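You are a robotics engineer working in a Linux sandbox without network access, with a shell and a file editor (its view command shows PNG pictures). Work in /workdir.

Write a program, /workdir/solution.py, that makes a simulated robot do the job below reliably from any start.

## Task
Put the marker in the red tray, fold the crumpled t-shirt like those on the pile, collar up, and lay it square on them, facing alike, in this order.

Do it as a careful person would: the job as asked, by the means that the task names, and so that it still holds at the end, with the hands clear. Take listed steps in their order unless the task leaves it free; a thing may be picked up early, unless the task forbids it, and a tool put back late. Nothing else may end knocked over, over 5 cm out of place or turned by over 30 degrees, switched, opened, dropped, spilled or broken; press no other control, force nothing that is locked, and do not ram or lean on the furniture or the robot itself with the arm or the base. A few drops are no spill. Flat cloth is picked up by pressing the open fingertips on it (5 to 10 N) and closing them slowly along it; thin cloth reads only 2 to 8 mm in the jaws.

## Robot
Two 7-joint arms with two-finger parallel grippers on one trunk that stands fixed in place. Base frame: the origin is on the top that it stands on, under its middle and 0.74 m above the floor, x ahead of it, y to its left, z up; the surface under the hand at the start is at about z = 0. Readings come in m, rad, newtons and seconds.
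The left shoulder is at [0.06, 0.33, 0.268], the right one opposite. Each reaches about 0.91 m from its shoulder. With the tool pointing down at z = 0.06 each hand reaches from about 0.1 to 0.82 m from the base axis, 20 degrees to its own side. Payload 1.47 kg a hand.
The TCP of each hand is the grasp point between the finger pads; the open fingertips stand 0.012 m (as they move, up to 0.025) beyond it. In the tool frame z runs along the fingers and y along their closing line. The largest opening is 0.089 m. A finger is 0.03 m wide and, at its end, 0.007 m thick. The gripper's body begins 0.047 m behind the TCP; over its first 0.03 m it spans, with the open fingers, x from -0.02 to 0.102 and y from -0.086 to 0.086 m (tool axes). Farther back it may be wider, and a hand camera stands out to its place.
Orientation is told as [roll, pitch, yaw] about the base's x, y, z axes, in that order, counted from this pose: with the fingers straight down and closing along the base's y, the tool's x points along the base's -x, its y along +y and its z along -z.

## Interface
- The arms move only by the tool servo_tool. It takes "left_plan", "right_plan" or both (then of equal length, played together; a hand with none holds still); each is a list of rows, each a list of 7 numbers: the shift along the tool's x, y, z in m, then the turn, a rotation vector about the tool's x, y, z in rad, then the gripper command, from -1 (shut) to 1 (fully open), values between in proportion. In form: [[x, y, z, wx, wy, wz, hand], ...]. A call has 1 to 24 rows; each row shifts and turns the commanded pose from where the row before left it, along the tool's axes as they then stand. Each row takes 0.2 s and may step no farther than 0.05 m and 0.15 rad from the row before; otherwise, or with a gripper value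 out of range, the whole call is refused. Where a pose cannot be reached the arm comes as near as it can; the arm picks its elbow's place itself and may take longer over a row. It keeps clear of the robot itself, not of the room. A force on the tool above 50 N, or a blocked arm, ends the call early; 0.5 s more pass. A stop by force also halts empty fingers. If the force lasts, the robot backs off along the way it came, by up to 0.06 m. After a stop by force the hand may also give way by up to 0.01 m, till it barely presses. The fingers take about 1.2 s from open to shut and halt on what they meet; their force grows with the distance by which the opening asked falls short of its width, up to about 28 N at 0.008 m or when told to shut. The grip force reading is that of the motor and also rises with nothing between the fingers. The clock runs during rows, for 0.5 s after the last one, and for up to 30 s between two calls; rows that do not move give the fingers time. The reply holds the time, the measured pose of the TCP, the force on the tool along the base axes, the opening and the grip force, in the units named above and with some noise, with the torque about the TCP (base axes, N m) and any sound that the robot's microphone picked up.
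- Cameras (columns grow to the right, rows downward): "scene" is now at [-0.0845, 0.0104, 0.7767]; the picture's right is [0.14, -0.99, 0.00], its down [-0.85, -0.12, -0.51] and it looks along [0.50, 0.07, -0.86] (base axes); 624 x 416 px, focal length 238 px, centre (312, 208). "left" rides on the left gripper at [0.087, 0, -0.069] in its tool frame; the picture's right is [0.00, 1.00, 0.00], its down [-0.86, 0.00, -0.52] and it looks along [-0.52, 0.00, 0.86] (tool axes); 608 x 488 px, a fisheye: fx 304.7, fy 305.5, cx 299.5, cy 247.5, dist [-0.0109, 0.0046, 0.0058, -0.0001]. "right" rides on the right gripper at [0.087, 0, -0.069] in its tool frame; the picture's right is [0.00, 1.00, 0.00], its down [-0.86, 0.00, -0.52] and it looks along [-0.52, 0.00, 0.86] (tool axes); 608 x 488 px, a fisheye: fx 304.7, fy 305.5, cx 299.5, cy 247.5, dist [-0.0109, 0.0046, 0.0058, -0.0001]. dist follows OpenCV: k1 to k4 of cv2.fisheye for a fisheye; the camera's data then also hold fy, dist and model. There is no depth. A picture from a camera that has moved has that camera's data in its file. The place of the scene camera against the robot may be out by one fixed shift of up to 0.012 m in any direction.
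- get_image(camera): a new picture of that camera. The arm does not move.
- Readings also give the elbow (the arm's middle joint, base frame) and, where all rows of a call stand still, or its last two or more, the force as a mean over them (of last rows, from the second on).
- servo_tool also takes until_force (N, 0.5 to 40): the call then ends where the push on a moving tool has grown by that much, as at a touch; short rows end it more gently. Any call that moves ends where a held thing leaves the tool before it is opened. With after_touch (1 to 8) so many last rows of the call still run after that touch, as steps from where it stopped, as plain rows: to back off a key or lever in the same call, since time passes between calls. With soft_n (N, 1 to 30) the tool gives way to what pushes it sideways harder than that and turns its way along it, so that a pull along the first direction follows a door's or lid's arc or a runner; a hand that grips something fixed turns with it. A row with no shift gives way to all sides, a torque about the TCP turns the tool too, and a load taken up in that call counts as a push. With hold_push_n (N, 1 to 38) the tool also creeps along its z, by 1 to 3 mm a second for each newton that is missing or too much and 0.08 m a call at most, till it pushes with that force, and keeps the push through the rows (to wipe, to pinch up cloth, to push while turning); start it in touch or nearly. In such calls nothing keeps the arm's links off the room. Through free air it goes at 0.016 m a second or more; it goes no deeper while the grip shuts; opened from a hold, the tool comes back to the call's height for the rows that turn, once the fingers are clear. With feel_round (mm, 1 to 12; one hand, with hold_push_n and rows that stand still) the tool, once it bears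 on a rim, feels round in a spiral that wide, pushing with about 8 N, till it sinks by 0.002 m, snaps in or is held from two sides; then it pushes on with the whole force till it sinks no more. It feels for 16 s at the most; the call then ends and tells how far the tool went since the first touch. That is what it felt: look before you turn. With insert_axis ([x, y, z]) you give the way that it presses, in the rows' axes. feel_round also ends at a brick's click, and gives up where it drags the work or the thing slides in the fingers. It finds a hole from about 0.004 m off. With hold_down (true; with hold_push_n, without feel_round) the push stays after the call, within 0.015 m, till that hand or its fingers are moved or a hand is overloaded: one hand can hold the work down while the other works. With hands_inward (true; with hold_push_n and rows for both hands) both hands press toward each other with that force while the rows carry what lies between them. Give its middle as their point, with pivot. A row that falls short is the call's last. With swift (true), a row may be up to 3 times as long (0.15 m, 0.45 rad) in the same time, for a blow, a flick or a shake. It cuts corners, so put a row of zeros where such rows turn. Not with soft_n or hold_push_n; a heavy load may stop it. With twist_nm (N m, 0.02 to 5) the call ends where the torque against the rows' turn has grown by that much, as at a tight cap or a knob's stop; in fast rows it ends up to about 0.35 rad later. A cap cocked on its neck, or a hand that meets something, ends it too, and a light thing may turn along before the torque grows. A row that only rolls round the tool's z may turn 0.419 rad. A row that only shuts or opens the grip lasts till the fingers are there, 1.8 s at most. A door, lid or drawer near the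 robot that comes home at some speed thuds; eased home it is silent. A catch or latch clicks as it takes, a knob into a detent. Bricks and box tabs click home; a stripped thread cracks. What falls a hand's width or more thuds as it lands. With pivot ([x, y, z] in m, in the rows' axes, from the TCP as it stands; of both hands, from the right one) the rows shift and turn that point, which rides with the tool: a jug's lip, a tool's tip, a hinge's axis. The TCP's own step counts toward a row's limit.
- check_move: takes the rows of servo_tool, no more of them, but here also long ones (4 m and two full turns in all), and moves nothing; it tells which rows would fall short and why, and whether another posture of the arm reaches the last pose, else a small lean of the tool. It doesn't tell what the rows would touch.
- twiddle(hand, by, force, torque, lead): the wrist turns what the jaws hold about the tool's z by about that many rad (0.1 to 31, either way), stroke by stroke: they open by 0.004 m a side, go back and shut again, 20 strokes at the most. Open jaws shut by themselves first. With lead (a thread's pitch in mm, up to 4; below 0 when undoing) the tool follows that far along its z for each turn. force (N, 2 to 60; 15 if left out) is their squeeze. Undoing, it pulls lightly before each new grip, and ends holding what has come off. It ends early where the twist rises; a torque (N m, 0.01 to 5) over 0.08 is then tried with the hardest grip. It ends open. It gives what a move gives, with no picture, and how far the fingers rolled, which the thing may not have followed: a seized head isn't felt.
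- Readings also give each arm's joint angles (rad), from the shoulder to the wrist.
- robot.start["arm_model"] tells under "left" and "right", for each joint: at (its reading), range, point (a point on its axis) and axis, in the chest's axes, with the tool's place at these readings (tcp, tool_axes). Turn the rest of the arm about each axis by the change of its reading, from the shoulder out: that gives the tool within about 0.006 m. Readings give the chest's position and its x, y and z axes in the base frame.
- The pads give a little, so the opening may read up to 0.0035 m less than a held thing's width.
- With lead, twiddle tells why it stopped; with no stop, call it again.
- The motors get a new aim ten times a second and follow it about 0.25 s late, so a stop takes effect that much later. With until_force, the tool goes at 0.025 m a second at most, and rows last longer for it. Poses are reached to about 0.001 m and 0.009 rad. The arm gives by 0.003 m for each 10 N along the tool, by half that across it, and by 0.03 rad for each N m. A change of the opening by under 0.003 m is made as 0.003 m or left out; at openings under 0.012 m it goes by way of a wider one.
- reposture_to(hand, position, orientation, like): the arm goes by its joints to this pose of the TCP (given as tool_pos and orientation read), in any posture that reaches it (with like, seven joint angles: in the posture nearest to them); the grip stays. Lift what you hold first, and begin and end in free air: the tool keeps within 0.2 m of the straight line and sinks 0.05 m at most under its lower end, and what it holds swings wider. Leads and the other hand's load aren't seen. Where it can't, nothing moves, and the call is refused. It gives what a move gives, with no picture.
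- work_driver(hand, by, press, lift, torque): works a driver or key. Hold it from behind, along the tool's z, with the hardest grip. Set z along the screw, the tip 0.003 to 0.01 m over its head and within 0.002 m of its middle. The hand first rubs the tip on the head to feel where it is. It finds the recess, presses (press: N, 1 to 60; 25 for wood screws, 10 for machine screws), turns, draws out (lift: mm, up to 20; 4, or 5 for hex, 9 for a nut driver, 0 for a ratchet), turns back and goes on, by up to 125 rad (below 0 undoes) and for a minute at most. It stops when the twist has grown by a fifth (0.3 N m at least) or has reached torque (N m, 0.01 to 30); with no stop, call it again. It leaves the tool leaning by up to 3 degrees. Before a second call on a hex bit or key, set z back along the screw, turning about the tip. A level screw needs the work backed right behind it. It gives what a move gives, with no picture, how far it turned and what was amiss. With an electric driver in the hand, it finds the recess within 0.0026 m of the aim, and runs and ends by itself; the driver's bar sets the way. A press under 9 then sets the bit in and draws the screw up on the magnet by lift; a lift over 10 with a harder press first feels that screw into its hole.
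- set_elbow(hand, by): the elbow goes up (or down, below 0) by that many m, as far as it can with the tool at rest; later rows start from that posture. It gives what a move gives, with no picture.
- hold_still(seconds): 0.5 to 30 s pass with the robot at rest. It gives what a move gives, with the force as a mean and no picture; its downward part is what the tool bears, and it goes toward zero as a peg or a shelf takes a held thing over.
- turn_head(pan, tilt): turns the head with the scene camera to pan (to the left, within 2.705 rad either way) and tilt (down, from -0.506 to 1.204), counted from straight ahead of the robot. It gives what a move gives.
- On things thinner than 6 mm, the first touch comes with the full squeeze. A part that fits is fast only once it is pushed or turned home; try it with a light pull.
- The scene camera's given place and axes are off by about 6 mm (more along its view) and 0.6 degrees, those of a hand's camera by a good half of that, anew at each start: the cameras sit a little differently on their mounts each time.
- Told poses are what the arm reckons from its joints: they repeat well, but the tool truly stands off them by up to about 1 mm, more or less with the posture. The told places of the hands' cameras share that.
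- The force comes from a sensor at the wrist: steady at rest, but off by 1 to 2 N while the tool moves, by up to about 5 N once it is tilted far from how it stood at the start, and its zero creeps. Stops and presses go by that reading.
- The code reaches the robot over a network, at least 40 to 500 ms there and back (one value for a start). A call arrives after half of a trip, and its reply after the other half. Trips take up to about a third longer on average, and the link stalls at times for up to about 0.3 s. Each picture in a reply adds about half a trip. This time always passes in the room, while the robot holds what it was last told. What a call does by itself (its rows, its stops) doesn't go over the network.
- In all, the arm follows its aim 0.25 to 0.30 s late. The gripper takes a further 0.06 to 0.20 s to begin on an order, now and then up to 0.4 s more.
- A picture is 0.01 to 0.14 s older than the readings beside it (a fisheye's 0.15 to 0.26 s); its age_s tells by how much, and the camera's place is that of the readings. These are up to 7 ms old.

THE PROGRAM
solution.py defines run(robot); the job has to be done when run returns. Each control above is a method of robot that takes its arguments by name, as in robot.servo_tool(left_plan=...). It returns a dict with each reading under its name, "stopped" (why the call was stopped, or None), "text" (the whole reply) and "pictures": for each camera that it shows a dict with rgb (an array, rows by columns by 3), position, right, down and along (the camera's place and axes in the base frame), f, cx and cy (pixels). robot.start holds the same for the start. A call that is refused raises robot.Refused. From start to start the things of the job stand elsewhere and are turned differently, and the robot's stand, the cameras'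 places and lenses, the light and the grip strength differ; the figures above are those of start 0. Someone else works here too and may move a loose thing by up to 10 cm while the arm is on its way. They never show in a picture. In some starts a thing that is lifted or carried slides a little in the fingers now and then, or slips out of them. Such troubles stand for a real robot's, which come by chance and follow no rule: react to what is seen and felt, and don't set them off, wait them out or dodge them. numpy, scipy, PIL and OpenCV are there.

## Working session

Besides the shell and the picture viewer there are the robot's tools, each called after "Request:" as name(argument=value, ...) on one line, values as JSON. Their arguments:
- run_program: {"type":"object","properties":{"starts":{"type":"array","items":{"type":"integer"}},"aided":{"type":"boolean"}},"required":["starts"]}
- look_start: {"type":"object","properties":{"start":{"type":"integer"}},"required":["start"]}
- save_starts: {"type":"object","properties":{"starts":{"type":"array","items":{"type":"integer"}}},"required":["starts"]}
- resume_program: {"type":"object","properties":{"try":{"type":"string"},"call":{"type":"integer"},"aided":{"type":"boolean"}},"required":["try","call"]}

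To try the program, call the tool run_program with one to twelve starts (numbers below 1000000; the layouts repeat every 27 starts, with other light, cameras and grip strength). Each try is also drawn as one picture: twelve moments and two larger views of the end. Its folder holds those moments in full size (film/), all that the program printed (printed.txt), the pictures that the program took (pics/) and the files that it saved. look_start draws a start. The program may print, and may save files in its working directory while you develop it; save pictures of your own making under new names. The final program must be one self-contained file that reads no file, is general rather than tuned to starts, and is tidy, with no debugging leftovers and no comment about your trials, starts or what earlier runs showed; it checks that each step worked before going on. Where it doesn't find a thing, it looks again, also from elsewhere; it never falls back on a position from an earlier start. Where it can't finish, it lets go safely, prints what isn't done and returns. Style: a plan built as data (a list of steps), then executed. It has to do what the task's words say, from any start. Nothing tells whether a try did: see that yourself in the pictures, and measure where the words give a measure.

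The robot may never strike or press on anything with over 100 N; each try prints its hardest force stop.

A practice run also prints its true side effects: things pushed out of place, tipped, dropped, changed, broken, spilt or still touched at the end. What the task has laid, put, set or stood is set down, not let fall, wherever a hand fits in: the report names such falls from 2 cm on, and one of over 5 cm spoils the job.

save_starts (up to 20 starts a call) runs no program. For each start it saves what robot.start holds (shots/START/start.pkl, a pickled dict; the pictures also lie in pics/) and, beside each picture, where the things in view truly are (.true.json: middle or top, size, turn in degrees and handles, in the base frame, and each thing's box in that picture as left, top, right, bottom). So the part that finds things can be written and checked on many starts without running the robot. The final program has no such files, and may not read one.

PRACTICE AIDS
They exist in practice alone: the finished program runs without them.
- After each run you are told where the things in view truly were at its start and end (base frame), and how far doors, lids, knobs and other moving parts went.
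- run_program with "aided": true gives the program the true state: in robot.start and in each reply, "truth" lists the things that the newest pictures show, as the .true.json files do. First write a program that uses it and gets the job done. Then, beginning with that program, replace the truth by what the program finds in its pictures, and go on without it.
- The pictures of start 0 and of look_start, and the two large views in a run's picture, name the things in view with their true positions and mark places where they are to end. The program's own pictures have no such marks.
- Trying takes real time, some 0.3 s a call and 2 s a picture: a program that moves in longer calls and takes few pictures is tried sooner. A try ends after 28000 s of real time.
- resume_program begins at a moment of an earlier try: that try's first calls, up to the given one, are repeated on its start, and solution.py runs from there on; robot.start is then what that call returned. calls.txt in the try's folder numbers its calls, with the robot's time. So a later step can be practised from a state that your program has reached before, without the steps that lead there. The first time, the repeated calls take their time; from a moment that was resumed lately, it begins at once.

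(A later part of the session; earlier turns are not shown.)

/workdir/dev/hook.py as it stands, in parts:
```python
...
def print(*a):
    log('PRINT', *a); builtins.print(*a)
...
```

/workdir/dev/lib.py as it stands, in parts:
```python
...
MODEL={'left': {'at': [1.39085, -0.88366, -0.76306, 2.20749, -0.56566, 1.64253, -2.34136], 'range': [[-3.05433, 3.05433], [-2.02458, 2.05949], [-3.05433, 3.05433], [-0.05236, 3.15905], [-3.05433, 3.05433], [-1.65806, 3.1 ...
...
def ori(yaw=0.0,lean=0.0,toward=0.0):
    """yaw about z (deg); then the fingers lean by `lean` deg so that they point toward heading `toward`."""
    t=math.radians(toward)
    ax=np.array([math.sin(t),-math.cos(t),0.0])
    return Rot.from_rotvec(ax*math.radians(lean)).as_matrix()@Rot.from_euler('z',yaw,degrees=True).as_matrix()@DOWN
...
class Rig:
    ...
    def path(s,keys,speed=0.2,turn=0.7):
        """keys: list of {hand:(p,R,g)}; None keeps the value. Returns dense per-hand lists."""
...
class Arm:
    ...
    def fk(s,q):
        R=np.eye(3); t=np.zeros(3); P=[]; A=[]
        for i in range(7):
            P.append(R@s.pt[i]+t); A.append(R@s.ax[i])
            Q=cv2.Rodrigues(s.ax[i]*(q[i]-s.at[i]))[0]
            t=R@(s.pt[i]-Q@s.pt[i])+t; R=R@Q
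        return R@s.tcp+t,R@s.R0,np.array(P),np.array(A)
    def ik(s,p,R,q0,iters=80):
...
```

```bash
cd /workdir && sed -n '/^class Arm/,/^class [B-Z]/p' dev/lib.py | head -50; cat > /tmp/sw.py <<'E'
import sys; sys.path.insert(0,'dev')
from lib import *
np.set_printoptions(precision=2,suppress=True,linewidth=200)
rng=np.random.default_rng(0)
for h,p,yaw in (('right',(0.165,-0.195,0.027),177),('right',(0.14,-0.195,0.027),177),('right',(0.19,-0.245,0.027),177)):
    a=Arm(MODEL[h]); R=ori(yaw); sols=[]
    for i in range(150):
        q0=np.array([rng.uniform(-1.5,2),rng.uniform(-1,1),rng.uniform(-2,2),2.8,rng.uniform(-2,2),rng.uniform(0,1.5),rng.uniform(-2,2)])
        q,e=a.ik(np.array(p),R,q0,200)
        if e<0.001:
            c,C,P,A=a.fk(q)
            sols.append((q,P[2],P[4]))
    print(h,p,len(sols))
    sols.sort(key=lambda s:s[1][1])
    for q,E,W in [s for s in sols if s[1][2]>0.38 and s[1][0]>-0.12][::4]: print(q,E,W)
E
python3 /tmp/sw.py
```

```text
class Arm:
    def __init__(s,m,chest=(0,0,0.268)):
        s.at=np.array(m['at']); s.rng=np.array(m['range']); s.pt=np.array(m['point'])+chest
        s.ax=np.array(m['axis']); s.ax/=np.linalg.norm(s.ax,axis=1)[:,None]
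        s.tcp=np.array(m['tcp'])+chest; s.R0=np.array(m['tool_axes']).T
    def fk(s,q):
        R=np.eye(3); t=np.zeros(3); P=[]; A=[]
        for i in range(7):
            P.append(R@s.pt[i]+t); A.append(R@s.ax[i])
            Q=cv2.Rodrigues(s.ax[i]*(q[i]-s.at[i]))[0]
            t=R@(s.pt[i]-Q@s.pt[i])+t; R=R@Q
        return R@s.tcp+t,R@s.R0,np.array(P),np.array(A)
    def ik(s,p,R,q0,iters=80):
        q=np.array(q0,float)
        for _ in range(iters):
            c,C,P,A=s.fk(q)
            e=np.r_[p-c,0.3*cv2.Rodrigues(R@C.T)[0].ravel()]
            if np.linalg.norm(e)<2e-4: break
            J=np.vstack([np.cross(A,c-P).T,0.3*A.T])
            d=J.T@np.linalg.solve(J@J.T+1e-3*np.eye(6),e)
            q=np.clip(q+d*min(1,0.3/(abs(d).max()+1e-9)),s.rng[:,0]+0.03,s.rng[:,1]-0.03)
        return q,np.linalg.norm(e)
def tip(w):
    return 0.012+0.055*(math.sqrt(1-((w/2-0.009)/0.055)**2)-0.7638)
def home(r,h,p,yaw=180):
    arm=Arm(MODEL[h])
    q,e=arm.ik(np.array(p),ori(yaw),[0,-0.2,0,2,0,1.3,0])
    r.repose(h,p,ori(yaw),q)
def pinch(r,specs,top=0.03,force=5,extra=0.001):
    """specs: {hand:(xy,yaw,w)}"""
    r.move({h:([*xy,top+0.06],ori(yaw),gcmd(w)) for h,(xy,yaw,w) in specs.items()},speed=0.24)
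    r.move({h:([*xy,top+tip(w)],) for h,(xy,yaw,w) in specs.items()},speed=0.15)
    for h,(xy,yaw,w) in specs.items():
        r.go(h,[*xy,tip(w)-0.004],until_force=force); r.status('touch')
    keys=[]
    z0={h:r.p[h][2]-tip(w)-extra for h,(xy,yaw,w) in specs.items()}
    for f in np.linspace(1,0,4):
        keys.append({h:([*xy,z0[h]+tip(w*f)],None,gcmd(w*f)) for h,(xy,yaw,w) in specs.items()})
    r.move(*keys); r.status('pinched')
def shirt(r):
    return [t for t in r.last['truth'] if 'own_corners' in t][0]

SH={'left':np.array([0.06,0.33]),'right':np.array([0.06,-0.33])}
def auto(h,p,yaw,lo=0.25,hi=0.6):
    d=np.array(p[:2])-SH[h]; rr=np.hypot(*d)
    for lean in sorted(range(-60,91),key=abs):
        a=math.radians(lean)
        W=(rr-0.247*math.sin(a)-0.076*math.cos(a),p[2]+0.247*math.cos(a)-0.076*math.sin(a)-0.268)
        if lo<=math.hypot(*W)<=hi and W[0]>0.12: break
    else: lean=65
right (0.165, -0.195, 0.027) 12
[-0.56  0.57  1.81  2.92  2.1  -0.66 -0.86] [ 0.19 -0.41  0.51] [ 0.12 -0.13  0.27]
[ 2.7   0.08 -1.88  2.78 -2.93 -0.39 -2.46] [ 0.04 -0.32  0.56] [ 0.23 -0.15  0.27]
[-0.76 -0.56  1.32  2.92 -2.12 -0.64  2.8 ] [-0.05 -0.22  0.52] [ 0.24 -0.22  0.27]
right (0.14, -0.195, 0.027) 13
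[ 2.66 -0.61 -1.26  2.98  2.08 -0.67 -0.68] [ 0.21 -0.41  0.51] [ 0.08 -0.14  0.27]
[-2.75  0.08 -2.55  2.83 -3.02 -0.38 -2.21] [ 0.04 -0.34  0.56] [ 0.19 -0.14  0.27]
[-0.14 -0.15  1.02  2.84 -2.8  -0.4  -2.52] [ 0.02 -0.32  0.56] [ 0.2  -0.15  0.27]
right (0.19, -0.245, 0.027) 16
[-0.84  0.98  1.77  3.03  1.84 -1.   -0.91] [ 0.22 -0.51  0.43] [ 0.15 -0.18  0.27]
[ 1.2  -0.08 -0.57  2.83  3.02 -0.38 -2.35] [ 0.05 -0.35  0.56] [ 0.25 -0.19  0.27]
[-0.05 -0.08  0.57  2.83 -3.02 -0.38 -2.67] [ 0.04 -0.33  0.56] [ 0.26 -0.21  0.27]
[ 2.12  0.56 -1.91  2.97 -2.13 -0.63  2.45] [-0.02 -0.2   0.52] [ 0.25 -0.3   0.27]
```

```bash
cd /workdir && ls && wc -l src/* && cat src/a_head.py && cat src/c_move.py
```

```text
dev
pics
runs
shots
solution.py
src
start0
tools
v
   30 src/a_head.py
  341 src/b_see.py
  163 src/c_move.py
  666 src/d_job.py
 1200 total
"""Put the marker in the tray, fold the t-shirt and lay it on the pile.

Everything is in the robot's base frame; lengths are in metres, headings in degrees.
"""
import math
from collections import namedtuple

import cv2
import numpy as np
from scipy import ndimage, optimize
from scipy.spatial.transform import Rotation


class Trouble(Exception):
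    """A step did not do what it should."""


def unit(heading):
    return np.array([math.cos(math.radians(heading)), math.sin(math.radians(heading))])


def heading_of(v):
    return math.degrees(math.atan2(v[1], v[0]))


def nearest_turn(angle, to, period=360.0):
    """The angle, give or take whole periods, that is nearest to `to`."""
    return to + (angle - to + period / 2) % period - period / 2




# ---------------------------------------------------------------- moving

HANDS = ("left", "right")
SHOULDERS = {"left": np.array([0.06, 0.33, 0.268]), "right": np.array([0.06, -0.33, 0.268])}
FINGERS_DOWN = np.diag([-1.0, 1.0, -1.0])
UPPER_ARM, FOREARM, ELBOW_BACK = 0.298, 0.351, 0.24
FINGERTIP, FINGER_WIDTH = 0.025, 0.03
WIDE_OPEN = 0.089
ROW_TIME, ROW_TURN, MOST_ROWS = 0.2, 0.135, 24
ELBOW_UP = [0.0, -0.4, 0.0, 1.9, 0.0, 1.5, 0.0]


class At:
    """An aim for one hand's fingertips. What is left out stays as it is.

    The fingers close across `yaw`, and the camera sits opposite to it. `lean` is the (x, y) angle by
    which they point away from straight down; left out, it is the least that the arm needs."""

    def __init__(self, place=None, z=None, yaw=None, grip=None, lean=None):
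        self.place, self.z, self.yaw, self.grip, self.lean = place, z, yaw, grip, lean


def needed_lean(hand, tip):
    """The least lean, toward or away from the shoulder, that keeps the wrist within reach and the elbow
    off the wall behind the robot."""
    offset = tip - SHOULDERS[hand]
    distance = np.hypot(*offset[:2])
    for lean in sorted(range(-70, 81), key=abs):
        sin, cos = math.sin(math.radians(lean)), math.cos(math.radians(lean))
        out, up = distance - 0.272 * sin - 0.076 * cos, offset[2] + 0.272 * cos - 0.076 * sin
        wrist = math.hypot(out, up)
        if 0.17 <= wrist <= 0.615:
            spread = math.acos((UPPER_ARM ** 2 + wrist ** 2 - FOREARM ** 2) / (2 * UPPER_ARM * wrist))
            if math.atan2(out, up) - spread > -ELBOW_BACK:
                return lean * offset[:2] / distance
    return 65 * offset[:2] / distance


def tool_pose(state):
    """TCP and axes for a hand's state: fingertip x, y, z, yaw, lean x, lean y, opening."""
    axes = (Rotation.from_rotvec(np.radians([state[5], -state[4], 0.0]))
            * Rotation.from_euler("z", state[3], degrees=True)).as_matrix() @ FINGERS_DOWN
    return state[:3] - FINGERTIP * axes[:, 2], axes


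class Hands:
    """Both arms, moved through aims in the base frame."""

    def __init__(self, robot):
        self.robot, self.reading = robot, robot.start
        self.state = {}
        for hand in HANDS:
            opening = self.opening(hand)
            self.state[hand] = self.measured(hand, 180.0, opening if opening > 0.025 else 0.0)

    def opening(self, hand):
        return self.reading[hand + "_gripper_width"]

    def holds(self, hand):
        return self.state[hand][6] == 0 and self.opening(hand) > 0.0012

    def tip(self, hand):
        return self.state[hand][:3].copy()

    def measured(self, hand, yaw_near, opening):
        turn = Rotation.from_euler("xyz", self.reading[hand + "_orientation"])
        fingers = turn.apply([0.0, 0.0, -1.0])
        lean = math.degrees(math.acos(np.clip(-fingers[2], -1, 1))) * unit(heading_of(fingers))
        upright = Rotation.from_rotvec(np.radians([-lean[1], lean[0], 0.0])) * turn
        yaw = nearest_turn(heading_of(upright.apply([1.0, 0.0, 0.0])), yaw_near)
        return np.array([*(self.reading[hand + "_tool_pos"] + FINGERTIP * fingers), yaw, *lean, opening])

    def note(self, reply):
        """Take in a reply. A hand that was stopped or fell short goes on from where it is."""
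        self.reading = {**self.reading, **reply}
        for hand, state in self.state.items():
            now = self.measured(hand, state[3], state[6])
            astray = np.linalg.norm(now[:3] - state[:3]) > 0.015 or np.abs(now - state)[3:6].max() > 6
            if reply["stopped"] or astray:
                self.state[hand] = now
        return reply["stopped"]

    @staticmethod
    def aimed(hand, state, aim):
        state = state.copy()
        for index, value in ((slice(0, 2), aim.place), (2, aim.z), (3, aim.yaw), (6, aim.grip)):
            if value is not None:
                state[index] = value
        if aim.lean is not None:
            state[4:6] = aim.lean
        elif aim.place is not None:
            state[4:6] = needed_lean(hand, state[:3])
        return state

    @staticmethod
    def steps(start, end, speed):
        """The states, a row apart, that lead from one state of the hands to another."""
        count = 1
        for hand in end:
            change = end[hand] - start[hand]
            turn = math.radians(math.hypot(change[3], np.linalg.norm(change[4:6])))
            count = max(count, np.linalg.norm(change[:3]) / (speed * ROW_TIME), turn / ROW_TURN)
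        count = math.ceil(count - 1e-6)
        return [{hand: start[hand] + (end[hand] - start[hand]) * i / count for hand in end}
                for i in range(1, count + 1)]

    def rows(self, hand, states):
        position, axes = tool_pose(self.state[hand])
        rows = []
        for state in states:
            next_position, next_axes = tool_pose(state[hand])
            turn = Rotation.from_matrix(axes.T @ next_axes).as_rotvec()
            grip = np.clip(2 * state[hand][6] / WIDE_OPEN - 1, -1, 1)
            rows.append([float(v) for v in (*axes.T @ (next_position - position), *turn, grip)])
            position, axes = next_position, next_axes
        return rows

    def move(self, *waypoints, speed=0.22, until_force=None):
        """Pass through waypoints, each a dict of hand -> At. With `until_force`, tells whether it touched."""
        hands = [hand for hand in HANDS if any(hand in waypoint for waypoint in waypoints)]
        path = [{hand: self.state[hand] for hand in hands}]
        for waypoint in waypoints:
            goal = {hand: self.aimed(hand, path[-1][hand], waypoint.get(hand, At())) for hand in hands}
            path += self.steps(path[-1], goal, speed)
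        path = path[1:]
        guard = {"until_force": until_force} if until_force else {}
        for _ in range(12):
            path = self.steps(self.state, path[0], speed) + path[1:]
            count = math.ceil(len(path) / math.ceil(len(path) / MOST_ROWS))
            part, path = path[:count], path[count:]
            plans = {hand + "_plan": self.rows(hand, part) for hand in hands}
            self.state.update(part[-1])
            stopped = self.note(self.robot.servo_tool(**plans, **guard))
            if stopped and not until_force:
                raise Trouble(f"a move was stopped: {stopped}")
            if stopped or not path:
                return bool(stopped)
        raise Trouble("an arm cannot follow its path")

    def reposture(self, hand, aim):
        """Go by the joints to a posture from which the wrist can turn far either way."""
        state = self.aimed(hand, self.state[hand], aim)
        position, axes = tool_pose(state)
        angles = Rotation.from_matrix(axes @ FINGERS_DOWN).as_euler("xyz")
        reply = self.robot.reposture_to(hand=hand, position=position.tolist(), orientation=angles.tolist(),
                                        like=ELBOW_UP)
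        self.state[hand] = state
        self.note(reply)

    def raise_elbow(self, hand):
        self.note(self.robot.set_elbow(hand=hand, by=0.05))

    def touch(self, hand, lowest, force):
        """Lower a hand till it presses with `force`, and give the height of its fingertips there."""
        if not self.move({hand: At(z=lowest)}, speed=0.1, until_force=force):
            raise Trouble(f"the {hand} hand felt nothing beneath it")
        return self.tip(hand)[2]

    def picture(self, camera):
        """A picture taken after the camera has come to rest."""
        return self.robot.get_image(camera=camera)["pictures"][camera]
```

```bash
cd /workdir && cat src/d_job.py
```

```text
# ---------------------------------------------------------------- the job

PINCH = 0.04
MARKER_GRIP = 0.04
SLEEVE_FROM_TIP = 0.10
CURTAIN_GRIPS = {"left": (0.655, 0.228), "right": (0.105, 0.260)}
FAR_GRIPS = {"left": (0.635, 0.232), "right": (0.145, 0.335)}
HAUL_GRIPS = {"left": (0.640, 0.190), "right": (0.078, 0.205)}
CAMERA_OUTWARD = {"left": 180, "right": 0}
SWEEP = 0.045
STRETCH = 90.0
TABLE_DEPTHS = (0.47, 0.57, 0.62)
CURTAIN_ENDS = {"left": ((0.170, 0.195, 0.225), (0.185, 0.145, 0.135)),
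                "right": ((0.125, 0.143, 0.160), (0.225, 0.213, 0.205))}
RIGHT_FOOT = -0.38
HEM_CORNER = np.array([(-0.09, 0.0), (0.0, 0.0), (0.0, 0.09)])
FOLD_ALLOWANCE = 0.045
FOLD_FLOORS = {"left": 0.020, "right": 0.026}
STRIP_WIDTHS = {"left": 0.256, "right": 0.274}
PACKET_HEIGHT = 0.018
COLLAR_ROOM = 0.02
FOLD_GRIP = 0.012
LAY_CREEP = 0.012
SURVEYS = (
    {"left": At((0.36, 0.57), 0.42, 180, WIDE_OPEN, (6, 0)), "right": At((0.38, -0.04), 0.38, 180, lean=(6, 0))},
    {"left": At((0.42, 0.52), 0.50, 190, WIDE_OPEN, (3, 0)), "right": At((0.45, -0.12), 0.45, 160, lean=(5, 0))},
    {"left": At((0.28, 0.62), 0.50, 170, WIDE_OPEN, (10, 0)), "right": At((0.30, 0.02), 0.50, 200, lean=(15, 0))},
)
MARKER_VIEWS = [SURVEYS[0]["left"], At((0.38, 0.12), 0.42, 180, WIDE_OPEN), SURVEYS[1]["left"], SURVEYS[2]["left"],
                At((0.32, -0.12), 0.40, 170)]
OVERVIEW = {"left": At((0.40, 0.44), 0.42, 180, lean=(2, 0)), "right": At((0.38, -0.03), 0.42, 180, lean=(3, 0))}
PUSH_YAWS = {"left": 135, "right": 180}
RIGHT_ASIDE = At((0.38, -0.56), 0.36, 180, lean=(5, 0))


class Job:
    """What is known of the table, and the steps of the job."""

    def __init__(self, robot):
        self.hands = Hands(robot)
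        self.edge = self.tray = self.pile = self.tray_home = self.pile_home = None
        self.shirt = self.folds = self.far_parts = None
        self.span = self.skew = self.hem = self.packet = self.from_print = self.hold = None

    # ---- looking and handling

    def search(self, name, find, views):
        """Look from one place after another till `find` gives something for the hands' pictures."""
        for view in views:
            if view:
                self.hands.move(view)
            found = find()
            if found is not None:
                return found
        raise Trouble(f"{name} was not found")

    def pinch(self, spots, top):
        """Press the open fingertips on the cloth and close them along it; a hand that misses tries farther in.

        `spots`: hand -> (place, yaw, the heading that leads farther on to the cloth)."""
        hands = self.hands
        for _ in range(3):
            hands.move({hand: At(place, top + 0.05, yaw, PINCH) for hand, (place, yaw, _) in spots.items()},
                       {hand: At(place, top) for hand, (place, _, _) in spots.items()})
            heights = {hand: hands.touch(hand, -0.006, 5.0) for hand in spots}
            hands.move({hand: At(z=heights[hand] - 0.001, grip=PINCH / 2) for hand in spots},
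                       {hand: At(grip=0.0) for hand in spots})
            spots = {hand: (place + 0.014 * unit(inward), yaw, inward)
                     for hand, (place, yaw, inward) in spots.items() if not hands.holds(hand)}
            if not spots:
                return
            dbg("missed", spots)
            hands.move({hand: At(grip=PINCH) for hand in spots})
            hands.move({hand: At(z=top + 0.02) for hand in spots})
        raise Trouble("the fingers do not catch the cloth")

    def push(self, hand, box, goal, gap):
        """Slide a box-shaped thing to `goal` with a hand's open fingers, which come down `gap` behind its side."""
        hands = self.hands
        shift, turn = goal.middle - box.middle, nearest_turn(goal.heading - box.heading, 0, 180)
        inward = nearest_turn(box.heading, heading_of(shift), 90)
        depth = np.abs(box.local(box.middle + unit(inward))) @ (box.length, box.width) / 2
        aside = -depth * math.tan(math.radians(heading_of(shift) - inward - turn / 2))
        yaw = nearest_turn(inward, PUSH_YAWS[hand], 180)

        def fingers(share, back, height=0.0):
            place = Box(box.middle + share * shift, inward + share * turn).at(-depth - FINGER_WIDTH / 2 - back, aside)
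            dip = WIDE_OPEN / 2 * math.radians(np.linalg.norm(needed_lean(hand, np.array([*place, 0.0]))))
            return {hand: At(place, height + dip - 0.005, yaw + share * turn, WIDE_OPEN)}

        hands.move({hand: At(z=max(hands.tip(hand)[2], 0.14))}, fingers(0, gap, 0.14), fingers(0, gap, 0.045))
        if hands.move(fingers(0, gap), speed=0.1, until_force=6.0):
            raise Trouble("the fingers landed on something beside it")
        hands.move(fingers(0, 0), fingers(0.5, 0), fingers(1, 0), speed=0.07)
        hands.move(fingers(1, gap), fingers(1, gap, 0.045), fingers(1, gap, 0.14))

    def check_hold(self, *hands):
        for hand in hands:
            if not self.hands.holds(hand):
                raise Trouble(f"the {hand} hand holds no cloth")

    def draw_together(self, by, rise=0.0):
        tips = {hand: self.hands.tip(hand) for hand in HANDS}
        middle = (tips["left"] + tips["right"]) / 2
        return {hand: At(tip[:2] + by / 2 * unit(heading_of(middle - tip)), tip[2] + rise) for hand, tip in tips.items()}

    def let_go(self, sweeps=None):
        """Slacken the cloth between the hands, so that it cannot hook on the fingertips, open them and rise.
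        A hand with a sweep first brushes that way, which unrolls the edge that it held."""
        hands = self.hands
        for _ in range(2):
            dbg("ease", self.tension())
            if self.tension() > 0.4:
                hands.move(self.draw_together(min(self.tension() / STRETCH, 0.025)), speed=0.05)
        hands.move({hand: At(grip=PINCH + 0.01) for hand in HANDS})
        low, high = self.draw_together(0.015, 0.008), self.draw_together(0.015, 0.09)
        for hand, sweep in (sweeps or {}).items():
            low[hand].place = high[hand].place = low[hand].place + sweep
        forward = (max(0.30 - min(aim.place[0] for aim in high.values()), 0.0), 0.0)
        clear = {hand: At(high[hand].place + forward, 0.22) for hand in HANDS}
        hands.move(low, high, clear, OVERVIEW)

    def stand_clear(self):
        """Set down on the table whatever the hands hold, open them and lift them away."""
        hands = self.hands
        holding = [hand for hand in HANDS if hands.holds(hand)]
        if holding:
            back = (max(max(hands.tip(hand)[0] for hand in holding) - self.edge + 0.12, 0.0), 0.0)
            hands.move({hand: At(hands.tip(hand)[:2] - back, min(hands.tip(hand)[2], 0.10)) for hand in HANDS},
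                       speed=0.15)
            hands.move({hand: At(z=0.0) for hand in holding}, speed=0.1, until_force=3.0)
        hands.move({hand: At(grip=max(hands.opening(hand), PINCH)) for hand in HANDS})
        hands.move({hand: At(z=max(hands.tip(hand)[2], 0.12)) for hand in HANDS},
                   {hand: At(hands.tip(hand)[:2], max(hands.tip(hand)[2], 0.25)) for hand in HANDS})

    def silhouette(self, height=0.004):
        return Silhouette([self.hands.picture(hand) for hand in HANDS], self.edge, self.pile, height)

    # ---- getting ready

    def get_ready(self):
        self.hands.reposture("right", RIGHT_ASIDE)
        self.hands.reposture("left", SURVEYS[0]["left"])

    def survey(self):
        def table_and_pile():
            picture = self.hands.picture("left")
            edge = find_table_edge(View(picture))
            pile = edge and find_pile(picture, edge)
            return (edge, pile) if pile else None

        left_views = [{"left": view["left"]} for view in SURVEYS]
        self.edge, self.pile = self.search("the pile", table_and_pile, [None] + left_views[1:])
        self.tray = self.search("the tray", lambda: find_tray(self.hands.picture("right")),
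                                [None, {"right": At((0.45, -0.42), 0.45)}, {"right": At((0.28, -0.4), 0.5)}])

    # ---- the marker

    def pick_marker(self):
        hands = self.hands

        def look():
            return find_marker(hands.picture("left"))

        marker = self.search("the marker", look, [{"left": view} for view in MARKER_VIEWS])
        for _ in range(4):
            yaw = nearest_turn(marker.heading, 150, 180)
            hands.move({"left": At(marker.middle, 0.11, yaw, MARKER_GRIP + 0.03)})
            expected, marker = marker, self.search("the marker", look, [None, {"left": At(z=0.3)}])
            if np.linalg.norm(marker.middle - expected.middle) < 0.025:
                break
        yaw = nearest_turn(marker.heading, yaw, 180)
        on_cloth = cloth_round(hands.picture("left"), marker)
        dbg("marker", marker.middle, marker.heading, on_cloth)
        hands.move({"left": At(marker.middle, 0.08, yaw, MARKER_GRIP)}, {"left": At(z=0.07 if on_cloth else 0.028)})
        height = hands.touch("left", -0.006, 2.0 if on_cloth else 3.0)
        if height > 0.01 and not on_cloth:
            raise Trouble("the fingers landed on something beside the marker")
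        hands.move({"left": At(z=height + (0.007 if on_cloth else 0.002))}, {"left": At(grip=0.0)})
        hands.move({"left": At(z=max(height + 0.05, 0.08))})
        self.check_marker_held()

    def check_marker_held(self):
        if not 0.012 < self.hands.opening("left") < 0.026:
            raise Trouble("the marker is not in the fingers")

    def put_marker(self):
        hands = self.hands
        yaw = nearest_turn(self.tray.heading, 160, 180)
        before = self.tray.middle + (0.0, 0.13)
        over_heap = [{"left": At((self.edge - 0.18, 0.25), 0.085)}] if hands.tip("left")[1] > 0.3 else []
        hands.move(*over_heap, {"left": At(before, 0.085, yaw)})
        self.tray = self.search("the tray", lambda: find_tray(hands.picture("right")) or
                                find_tray(hands.picture("left")), [None, {"left": At(z=0.25)}])
        yaw = nearest_turn(self.tray.heading, yaw, 180)
        self.check_marker_held()
        hands.move({"left": At(self.tray.middle, 0.07, yaw)}, {"left": At(z=0.03)})
        hands.touch("left", -0.006, 2.5)
        hands.move({"left": At(grip=MARKER_GRIP)})

    def check_marker(self):
        hands = self.hands
        hands.move({"left": At(z=max(hands.tip("left")[2], 0.15))}, {"left": At(self.tray.middle, 0.15, grip=0.06)})
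        picture = hands.picture("left")
        self.tray = find_tray(picture) or self.tray
        self.check_in_tray(picture)

    def check_in_tray(self, picture):
        marker = find_marker(picture)
        if marker is None or not self.tray.covers([marker.at(0.05, 0), marker.at(-0.05, 0)]).all():
            raise Trouble("the marker is not in the tray")

    # ---- making room

    def look_at_tray(self):
        """Find the tray again from above, and give the picture."""
        def look():
            picture = self.hands.picture("right")
            tray = find_tray(picture)
            return (tray, picture) if tray else None

        x, y = max(self.tray.middle[0] + 0.03, 0.42), self.tray.middle[1]
        self.tray, picture = self.search("the tray", look, [
            {"right": At((x + dx, y), z, 180, WIDE_OPEN)} for dx, z in ((0.0, 0.30), (0.06, 0.45))])
        dbg("tray", self.tray.middle, self.tray.heading, self.tray.length, self.tray.width)
        return picture

    def clear_tray(self):
        """Slide the tray aside till the shirt's length fits between it and the pile; it goes back afterwards."""
        self.hands.move({"left": OVERVIEW["left"]})
        self.pile = find_pile(self.hands.picture("left"), self.edge) or self.pile
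        for _ in range(3):
            self.look_at_tray()
            tray = self.tray
            lacking = min(SHIRT_LENGTH + 0.05 - (self.pile.y_range()[0] - tray.y_range()[1]), tray.middle[1] - RIGHT_FOOT)
            if lacking < 0.012:
                return
            self.tray_home = self.tray_home or tray
            goal = tray.moved((np.clip(0.28 - tray.middle[0], 0, 0.3 * lacking), -lacking))
            self.push("right", tray, goal, 0.012)
            self.tray = goal
        raise Trouble("the tray does not slide aside")

    def return_tray(self):
        for _ in range(3):
            picture = self.look_at_tray()
            tray, home = self.tray, self.tray_home or self.tray
            if np.linalg.norm(home.middle - tray.middle) < 0.025:
                self.tray_home = None
                return self.check_in_tray(picture)
            self.push("right", tray, home, 0.015)
            self.tray = home
        raise Trouble("the tray is not back in its place")

    # ---- spreading the shirt, with the near side folded in

    def take_heap(self):
        """The right hand takes the sleeve that lies on top, and the left hand the heap's other end."""
        hands = self.hands
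        heap, mark = self.search("the shirt", lambda: find_heap(hands.picture("right"), self.edge, self.pile),
                                 (OVERVIEW, *SURVEYS))
        sleeve, downward, outward = sleeve_grip(heap, mark, SLEEVE_FROM_TIP)
        cloth = View(hands.picture("left"), 0.02).cloth(self.edge) & ~self.pile.covers(GRID, 0.015)
        end, heading = corner_grip(cloth & morph(heap, cv2.MORPH_DILATE, 0.02), -unit(outward), 0.03)
        dbg("heap", sleeve, downward, end, heading)
        self.pinch({"right": (sleeve, nearest_turn(downward, 200, 180), downward),
                    "left": (end, nearest_turn(heading, 250, 180), heading + 180)}, 0.045)

    def shake_out(self):
        """Hang the shirt up, so that it unrolls, and trail its lowest corner on to the table."""
        hands = self.hands
        tips = {hand: hands.tip(hand)[:2] for hand in HANDS}
        span, heading = np.linalg.norm(tips["left"] - tips["right"]), heading_of(tips["left"] - tips["right"])
        yaws = {hand: hands.state[hand][3] - heading for hand in HANDS}

        def held(place, z, heading):
            return {hand: At(place + side * span / 2 * unit(heading), z, yaws[hand] + heading)
                    for hand, side in (("left", 1), ("right", -1))}

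        hands.move(held((tips["left"] + tips["right"]) / 2 + (0.04, 0), 0.2, heading),
                   held((self.edge + 0.02, 0.12), 0.56, 80))
        self.check_hold("left", "right")
        dbg_picture(self, "scene")
        hands.move(held((self.edge + 0.03, 0.10), 0.42, 75), held((0.33, 0.11), 0.28, 70),
                   held((self.edge - 0.31, 0.14), 0.30, 68))
        dbg_picture(self, "scene")
        hands.move({"left": At((0.28, 0.31), 0.05), "right": At(z=0.2)})
        hands.move({"left": At(grip=0.06)})
        hands.move({"left": At(z=0.16)}, {"left": At((self.edge - 0.09, 0.12), 0.25, 180, PINCH)})
        self.check_hold("right")

    def take_hem(self):
        hands = self.hands
        seen = Silhouette([hands.picture("left")], self.edge, self.pile)
        dbg_picture(self, "scene")
< truncated lines 298-393 >
...     return None
        dbg("seam", np.round(ends, 3))
        return Box(self.shirt.at(0, HALF_HEM - np.nanmedian(ends)), self.shirt.heading)

    def haul_in(self):
        """Where the far side hangs over the edge, a pleat along its fold line brings it on to the table."""
        hands, shirt = self.hands, self.shirt
        short = {hand: grip - self.room(shirt, station) for hand, (station, grip) in FAR_GRIPS.items()}
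        dbg("short", short)
        if short["left"] < 0.03 and short["right"] < 0.085:
            return
        self.pinch({hand: (shirt.at(station, -min(grip, self.room(shirt, station) + 0.008)), shirt.heading + 90,
                           shirt.heading + 90) for hand, (station, grip) in HAUL_GRIPS.items()}, 0.02)
        spots = {hand: hands.tip(hand)[:2] for hand in HANDS}
        hauls = {hand: max(2 * (-shirt.local(spots[hand])[1] - self.folds[hand]) - 0.015, 0.05) for hand in HANDS}
        hands.move(*[{hand: At(spots[hand] + share * hauls[hand] * shirt.across, 0.012 + lift * hauls[hand])
                      for hand in HANDS} for share, lift in ((0.2, 0.3), (0.6, 0.4), (1.0, 0.1))], speed=0.10)
        self.check_hold("left", "right")
        self.let_go()
        seen = self.silhouette(0.006)
        self.far_parts = {hand: Box(shirt.at(0, hauls[hand] + 0.01), shirt.heading) for hand in HANDS}
        self.far_parts["left"] = self.seam_frame(seen) or self.far_parts["left"]
        dbg("hauled", hauls, spots)

    def fold_far_side(self):
        hands, parts = self.hands, self.far_parts
        self.pinch({hand: (parts[hand].at(station, -min(grip, self.room(parts[hand], station))),
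                           parts[hand].heading + CAMERA_OUTWARD[hand], parts[hand].heading + 90)
                    for hand, (station, grip) in FAR_GRIPS.items()}, 0.025)
        held = {hand: parts[hand].local(hands.tip(hand)[:2]) for hand in HANDS}
        stations, grips = {hand: held[hand][0] for hand in HANDS}, {hand: -held[hand][1] for hand in HANDS}
        arc = ((0.12, 0.36), (0.4, 0.64), (0.7, 0.48), (1.0, 0.0))
        hands.move(*self.flap_path(-1, stations, grips, self.folds, arc), speed=0.14)
        self.check_hold("left", "right")
        self.let_go({"left": SWEEP * self.shirt.across})

    # ---- in half

    def lift_shoulders(self):
        hands = self.hands
        seen = self.silhouette(0.008)
        stations = np.arange(0.06, 0.62, 0.015)
        near = straight_line(stations, seen.border(self.shirt, stations, 1))
        far = straight_line(stations, seen.border(self.shirt, stations, -1))
        if near is None or far is None:
            raise Trouble("the folded sides are not seen")
        axis = (near - far) / 2
        strip = Box(self.shirt.at(0, axis(0)), self.shirt.heading + math.degrees(math.atan(axis(1) - axis(0))))
        half = (near(0.06) + far(0.06)) / 2 - 0.028
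        spots = {}
        for hand, side in (("left", -1), ("right", 1)):
            start = Box(strip.at(0.15, side * half), strip.heading + 90)
            spots[hand] = start.at(0, seen.border(start, [0], 1)[0] - 0.027)
        dbg("strip", strip.middle, strip.heading, (near + far)([0.06, 0.65]), spots)
        self.pinch({hand: (spots[hand], strip.heading + 90, strip.heading) for hand in HANDS}, 0.035)
        middle = self.note_span(strip.heading)
        aloft = np.array([min(0.38, self.edge - 0.135), -0.15])
        heading = heading_of(strip.at(SHIRT_LENGTH, 0) * (1, 0) + (0.0, 0.25) - aloft)
        hands.move(self.shoulders(middle + (0.015, 0.025), 0.07, strip.heading),
                   self.shoulders((0.4 * middle[0] + 0.6 * aloft[0], aloft[1]), 0.22, (strip.heading + heading) / 2),
                   self.shoulders(aloft, 0.39, heading), speed=0.18)
        self.check_hold("left", "right")

    def note_span(self, heading):
        """Keep in mind how the hands hold the shoulders; gives the place midway between them."""
        left, right = (self.hands.tip(hand)[:2] for hand in HANDS)
        self.span = np.linalg.norm(left - right) + 0.004
        self.skew = nearest_turn(heading_of(right - left) - heading - 90, 0)
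        return (left + right) / 2

    def shoulders(self, place, z, heading):
        frame = Box(place, heading + self.skew)
        return {"left": At(frame.at(0, -self.span / 2), z, heading + 90),
                "right": At(frame.at(0, self.span / 2), z, heading + 90)}

    def fold_in_half(self):
        hands = self.hands
        dbg_picture(self, "scene")
        seen = self.silhouette(0.008)
        held = (hands.tip("left")[:2] + hands.tip("right")[:2]) / 2
        lying = blobs(morph(seen.cloth & (GRID[..., 1] > held[1] + 0.16), cv2.MORPH_OPEN, 0.02), 0.02)
        if not lying:
            raise Trouble("the lower half is not seen")
        rough = Box.between(held, GRID[lying[0]].mean(axis=0))
        guess = Box(rough.at(np.percentile(rough.local(GRID[lying[0]])[:, 0], 97), 0), rough.heading)
        hem, match = seen.fit(along_polyline(np.array([(-0.22, 0.135), (0, 0.13), (0, -0.13), (-0.22, -0.135)])),
                              guess, 0.05, 20)
        dbg("hem", hem.middle, hem.heading, match)
        if match < 0.6 or abs(hem.heading - 95) > 25:
            raise Trouble("the hem does not lie flat")
        hands.move(*[self.shoulders(hem.at(back, 0), z, hem.heading)
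                     for back, z in ((-0.30, 0.30), (-0.12, 0.19), (-0.028, 0.09), (-0.008, 0.035))], speed=0.16)
        self.check_hold("left", "right")
        dbg_picture(self, "scene")
        self.let_go({hand: SWEEP * hem.along for hand in HANDS})
        self.hem = hem

    # ---- onto the pile

    def measure_packet(self):
        pictures = [self.hands.picture(hand) for hand in HANDS]
        seen = Silhouette(pictures, self.edge, self.pile, 0.012)
        rough = Box(self.hem.at(-0.13, 0), self.hem.heading - 180)
        stations = np.arange(-0.10, 0.15, 0.01)
        left, right = (straight_line(stations, seen.border(rough, stations, side)) for side in (1, -1))
        if left is None or right is None:
            raise Trouble("the folded shirt's sides are not seen")
        axis = (left - right) / 2
        frame = Box.between(rough.at(0, axis(0)), rough.at(1, axis(1)))
        stations = np.arange(-0.11, 0.111, 0.01)
        fold, collar = (seen.border(Box(frame.middle, frame.heading - 90), stations, side) for side in (1, -1))
        dbg("ends", np.round(collar, 3), np.round(fold, 3), frame.local(self.hem.middle))
        collar = np.nanpercentile(collar, 90)
        fold = np.nanmedian(fold) if np.isfinite(fold).any() else self.pile.length - collar
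        self.packet = Box(frame.at((fold - collar) / 2, 0), frame.heading, fold + collar, left(0) + right(0))
        dbg("packet", self.packet.middle, self.packet.heading, self.packet.length, self.packet.width)
        marks = [mark for mark in find_prints(View(pictures[1], PACKET_HEIGHT)) if self.packet.covers(mark.middle)]
        if not marks:
            raise Trouble("the print does not show on top of the folded shirt")
        self.from_print = Box(marks[0].local(self.packet.middle), self.packet.heading - marks[0].heading)
        dbg("print", marks[0].middle, marks[0].heading, marks[0].width, self.from_print.middle)

    def lift_packet(self):
        """Take the folded shirt by its fold, so that both halves hang from the hands and it can be turned."""
        hands, packet = self.hands, self.packet
        heading = packet.heading + 180
        self.pinch({hand: (packet.at(packet.length / 2 - FOLD_GRIP, out), heading + 90, heading)
                    for hand, out in (("left", 0.10), ("right", -0.108))}, 0.04)
        dbg_picture(self, "scene")
        middle = self.note_span(heading)
        self.hold = packet.local(middle)
        hands.move(*[self.shoulders(middle - back * packet.along, z, heading + turn)
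                     for back, z, turn in ((0.02, 0.10, 0), (0.09, 0.25, 5), (0.19, 0.41, 20))], speed=0.18)
        dbg_picture(self, "scene")
        self.check_hold("left", "right")

    def lay_packet(self):
        """Trail the loose ends over the pile's collar end, and lay the shirt down from there."""
        hands, pile = self.hands, self.pile
        heading = pile.heading + 180
        goal = Box(pile.at(*self.hold - (LAY_CREEP, 0)), pile.heading)
        hang = self.packet.length / 2 + self.hold[0]
        hands.move(self.shoulders(goal.at(-hang + 0.08, -0.15), hang + 0.07, heading - 30),
                   self.shoulders(goal.at(-hang - 0.025, 0), hang + 0.06, heading), speed=0.15)
        dbg_picture(self, "scene")
        hands.move(self.shoulders(goal.at(-hang - 0.038, 0), hang + 0.015, heading),
                   self.shoulders(goal.at(-0.5 * hang, 0), PILE_HEIGHT + 0.5 * hang - 0.015, heading), speed=0.10)
        dbg_picture(self, "scene")
        hands.move(self.shoulders(goal.at(-0.04, 0), PILE_HEIGHT + 0.045, heading),
                   self.shoulders(goal.middle, PILE_HEIGHT + 0.025, heading), speed=0.10)
        self.check_hold("left", "right")
        dbg_picture(self, "scene")
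        self.let_go({hand: SWEEP * pile.along for hand in HANDS})

    def look_at_pile(self, height=PILE_HEIGHT):
        """Find the pile again from above, and give the picture."""
        hands = self.hands

        def look():
            picture = hands.picture("left")
            pile = find_pile(picture, self.edge + 0.15, height, self.packet if height == PILE_HEIGHT else None)
            return (pile, picture) if pile else None

        x, y = max(self.pile.middle[0], 0.30), min(self.pile.middle[1], 0.62)
        self.pile, picture = self.search("the pile", look, [
            {"left": At((x + dx, y + dy), z, 180, WIDE_OPEN, (4, 0))}
            for dx, dy, z in ((0.02, 0.0, 0.42), (-0.02, -0.04, 0.48), (0.06, 0.02, 0.48))])
        dbg("pile", self.pile.middle, self.pile.heading, self.pile.length, self.pile.width)
        return picture

    def slide_pile(self, goal, height):
        """The left hand slides the pile to `goal`. A slanting way gets a leg straight ahead or back,
        which is made at its left end, clear of the arm's foot."""
        for _ in range(4):
            pile = self.pile
            x, y = goal.middle - pile.middle
            if math.hypot(x, y) < 0.025:
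                return
            slant = math.copysign(0.5 * abs(y), x)
            if abs(x) > abs(slant) + 0.02 and abs(y) > 0.5 * abs(x):
                x, y = (x - slant, 0.0) if y < 0 else (slant, y)
            padded = Box(pile.at(-COLLAR_ROOM / 2, 0), pile.heading, pile.length + COLLAR_ROOM, pile.width)
            self.push("left", padded, Box(padded.middle + (x, y), goal.heading), 0.02)
            self.pile = pile.moved((x, y))
            self.look_at_pile(height)
        raise Trouble("the pile does not slide as it should")

    def fetch_pile(self):
        """Draw the pile up beside the folded shirt, where both hands reach over it; it goes back afterwards."""
        self.look_at_pile()
        self.pile_home = self.pile_home or self.pile
        beside = max(self.packet.y_range()[1] + self.pile.width / 2 + 0.012, 0.36)
        self.slide_pile(Box((np.interp(self.edge, (0.47, 0.62), (0.385, 0.40)), beside), 0.0), PILE_HEIGHT)

    def check_stack(self):
        """The print tells how the shirt lies on the pile, and the outline whether anything sticks out."""
        bare = self.pile
        picture = self.look_at_pile(PILE_HEIGHT + PACKET_HEIGHT)
        stack, self.pile = self.pile, bare
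        marks = [mark for mark in find_prints(View(picture, PILE_HEIGHT + PACKET_HEIGHT + 0.008))
                 if bare.covers(mark.middle)]
        if not marks:
            raise Trouble("the print does not show on top of the pile")
        laid = Box(marks[0].at(*self.from_print.middle), marks[0].heading + self.from_print.heading)
        dbg("laid", bare.local(laid.middle), laid.heading - bare.heading, "stack", bare.local(stack.middle), stack.length - bare.length, stack.width - bare.width)

    def return_pile(self):
        if self.pile_home is not None:
            self.slide_pile(self.pile_home, PILE_HEIGHT + PACKET_HEIGHT)
            self.pile_home = None


# ---------------------------------------------------------------- the plan

Step = namedtuple("Step", "aim action retry_from")
PLAN = [
    Step("bring the arms into posture", Job.get_ready, Job.get_ready),
    Step("find the pile and the tray", Job.survey, Job.get_ready),
    Step("pick up the marker", Job.pick_marker, Job.pick_marker),
    Step("put the marker in the tray", Job.put_marker, Job.check_marker),
    Step("see that the marker is in the tray", Job.check_marker, Job.pick_marker),
    Step("slide the tray aside", Job.clear_tray, Job.clear_tray),
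    Step("take hold of the crumpled shirt", Job.take_heap, Job.take_heap),
    Step("shake the shirt out", Job.shake_out, None),
    Step("take hold of its hem", Job.take_hem, None),
    Step("spread it face down", Job.spread, None),
    Step("fold in the near side", Job.fold_near_side, None),
    Step("look at the far side", Job.look_at_far_side, None),
    Step("bring the far side on to the table", Job.haul_in, None),
    Step("fold in the far side", Job.fold_far_side, None),
    Step("lift the shoulders", Job.lift_shoulders, None),
    Step("fold the shirt in half", Job.fold_in_half, None),
    Step("measure the folded shirt", Job.measure_packet, None),
    Step("draw the pile within reach", Job.fetch_pile, Job.fetch_pile),
    Step("lift the folded shirt", Job.lift_packet, None),
    Step("lay it on the pile", Job.lay_packet, None),
    Step("see that it lies square", Job.check_stack, None),
    Step("slide the tray back to its place", Job.return_tray, Job.return_tray),
    Step("slide the pile back to its place", Job.return_pile, Job.return_pile),
]
RETRIES = 6


def attempt(action, job):
    """Carry out one action; gives what went wrong, if anything."""
    try:
        action(job)
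    except (Trouble, job.hands.robot.Refused) as trouble:
        return str(trouble)
    return None


def run(robot):
    job = Job(robot)
    actions = [step.action for step in PLAN]
    index, retries = 0, RETRIES
    dbg_start = dbg_restore(job, index); index = dbg_start
    while index < len(PLAN):
        step = PLAN[index]
        dbg_state(job, step.action.__name__)
        trouble = attempt(step.action, job)
        if trouble is None:
            index += 1
            continue
        print(f"Could not {step.aim}: {trouble}.")
        attempt(Job.stand_clear, job)
        if step.retry_from is None or not retries:
            attempt(Job.return_pile, job)
            if job.tray_home is not None:
                attempt(Job.return_tray, job)
            print("Not done: " + "; ".join(step.aim for step in PLAN[index:]) + ".")
            return
        index, retries = actions.index(step.retry_from), retries - 1
    print("Done: the marker is in the tray, and the shirt lies folded on the pile.")
```

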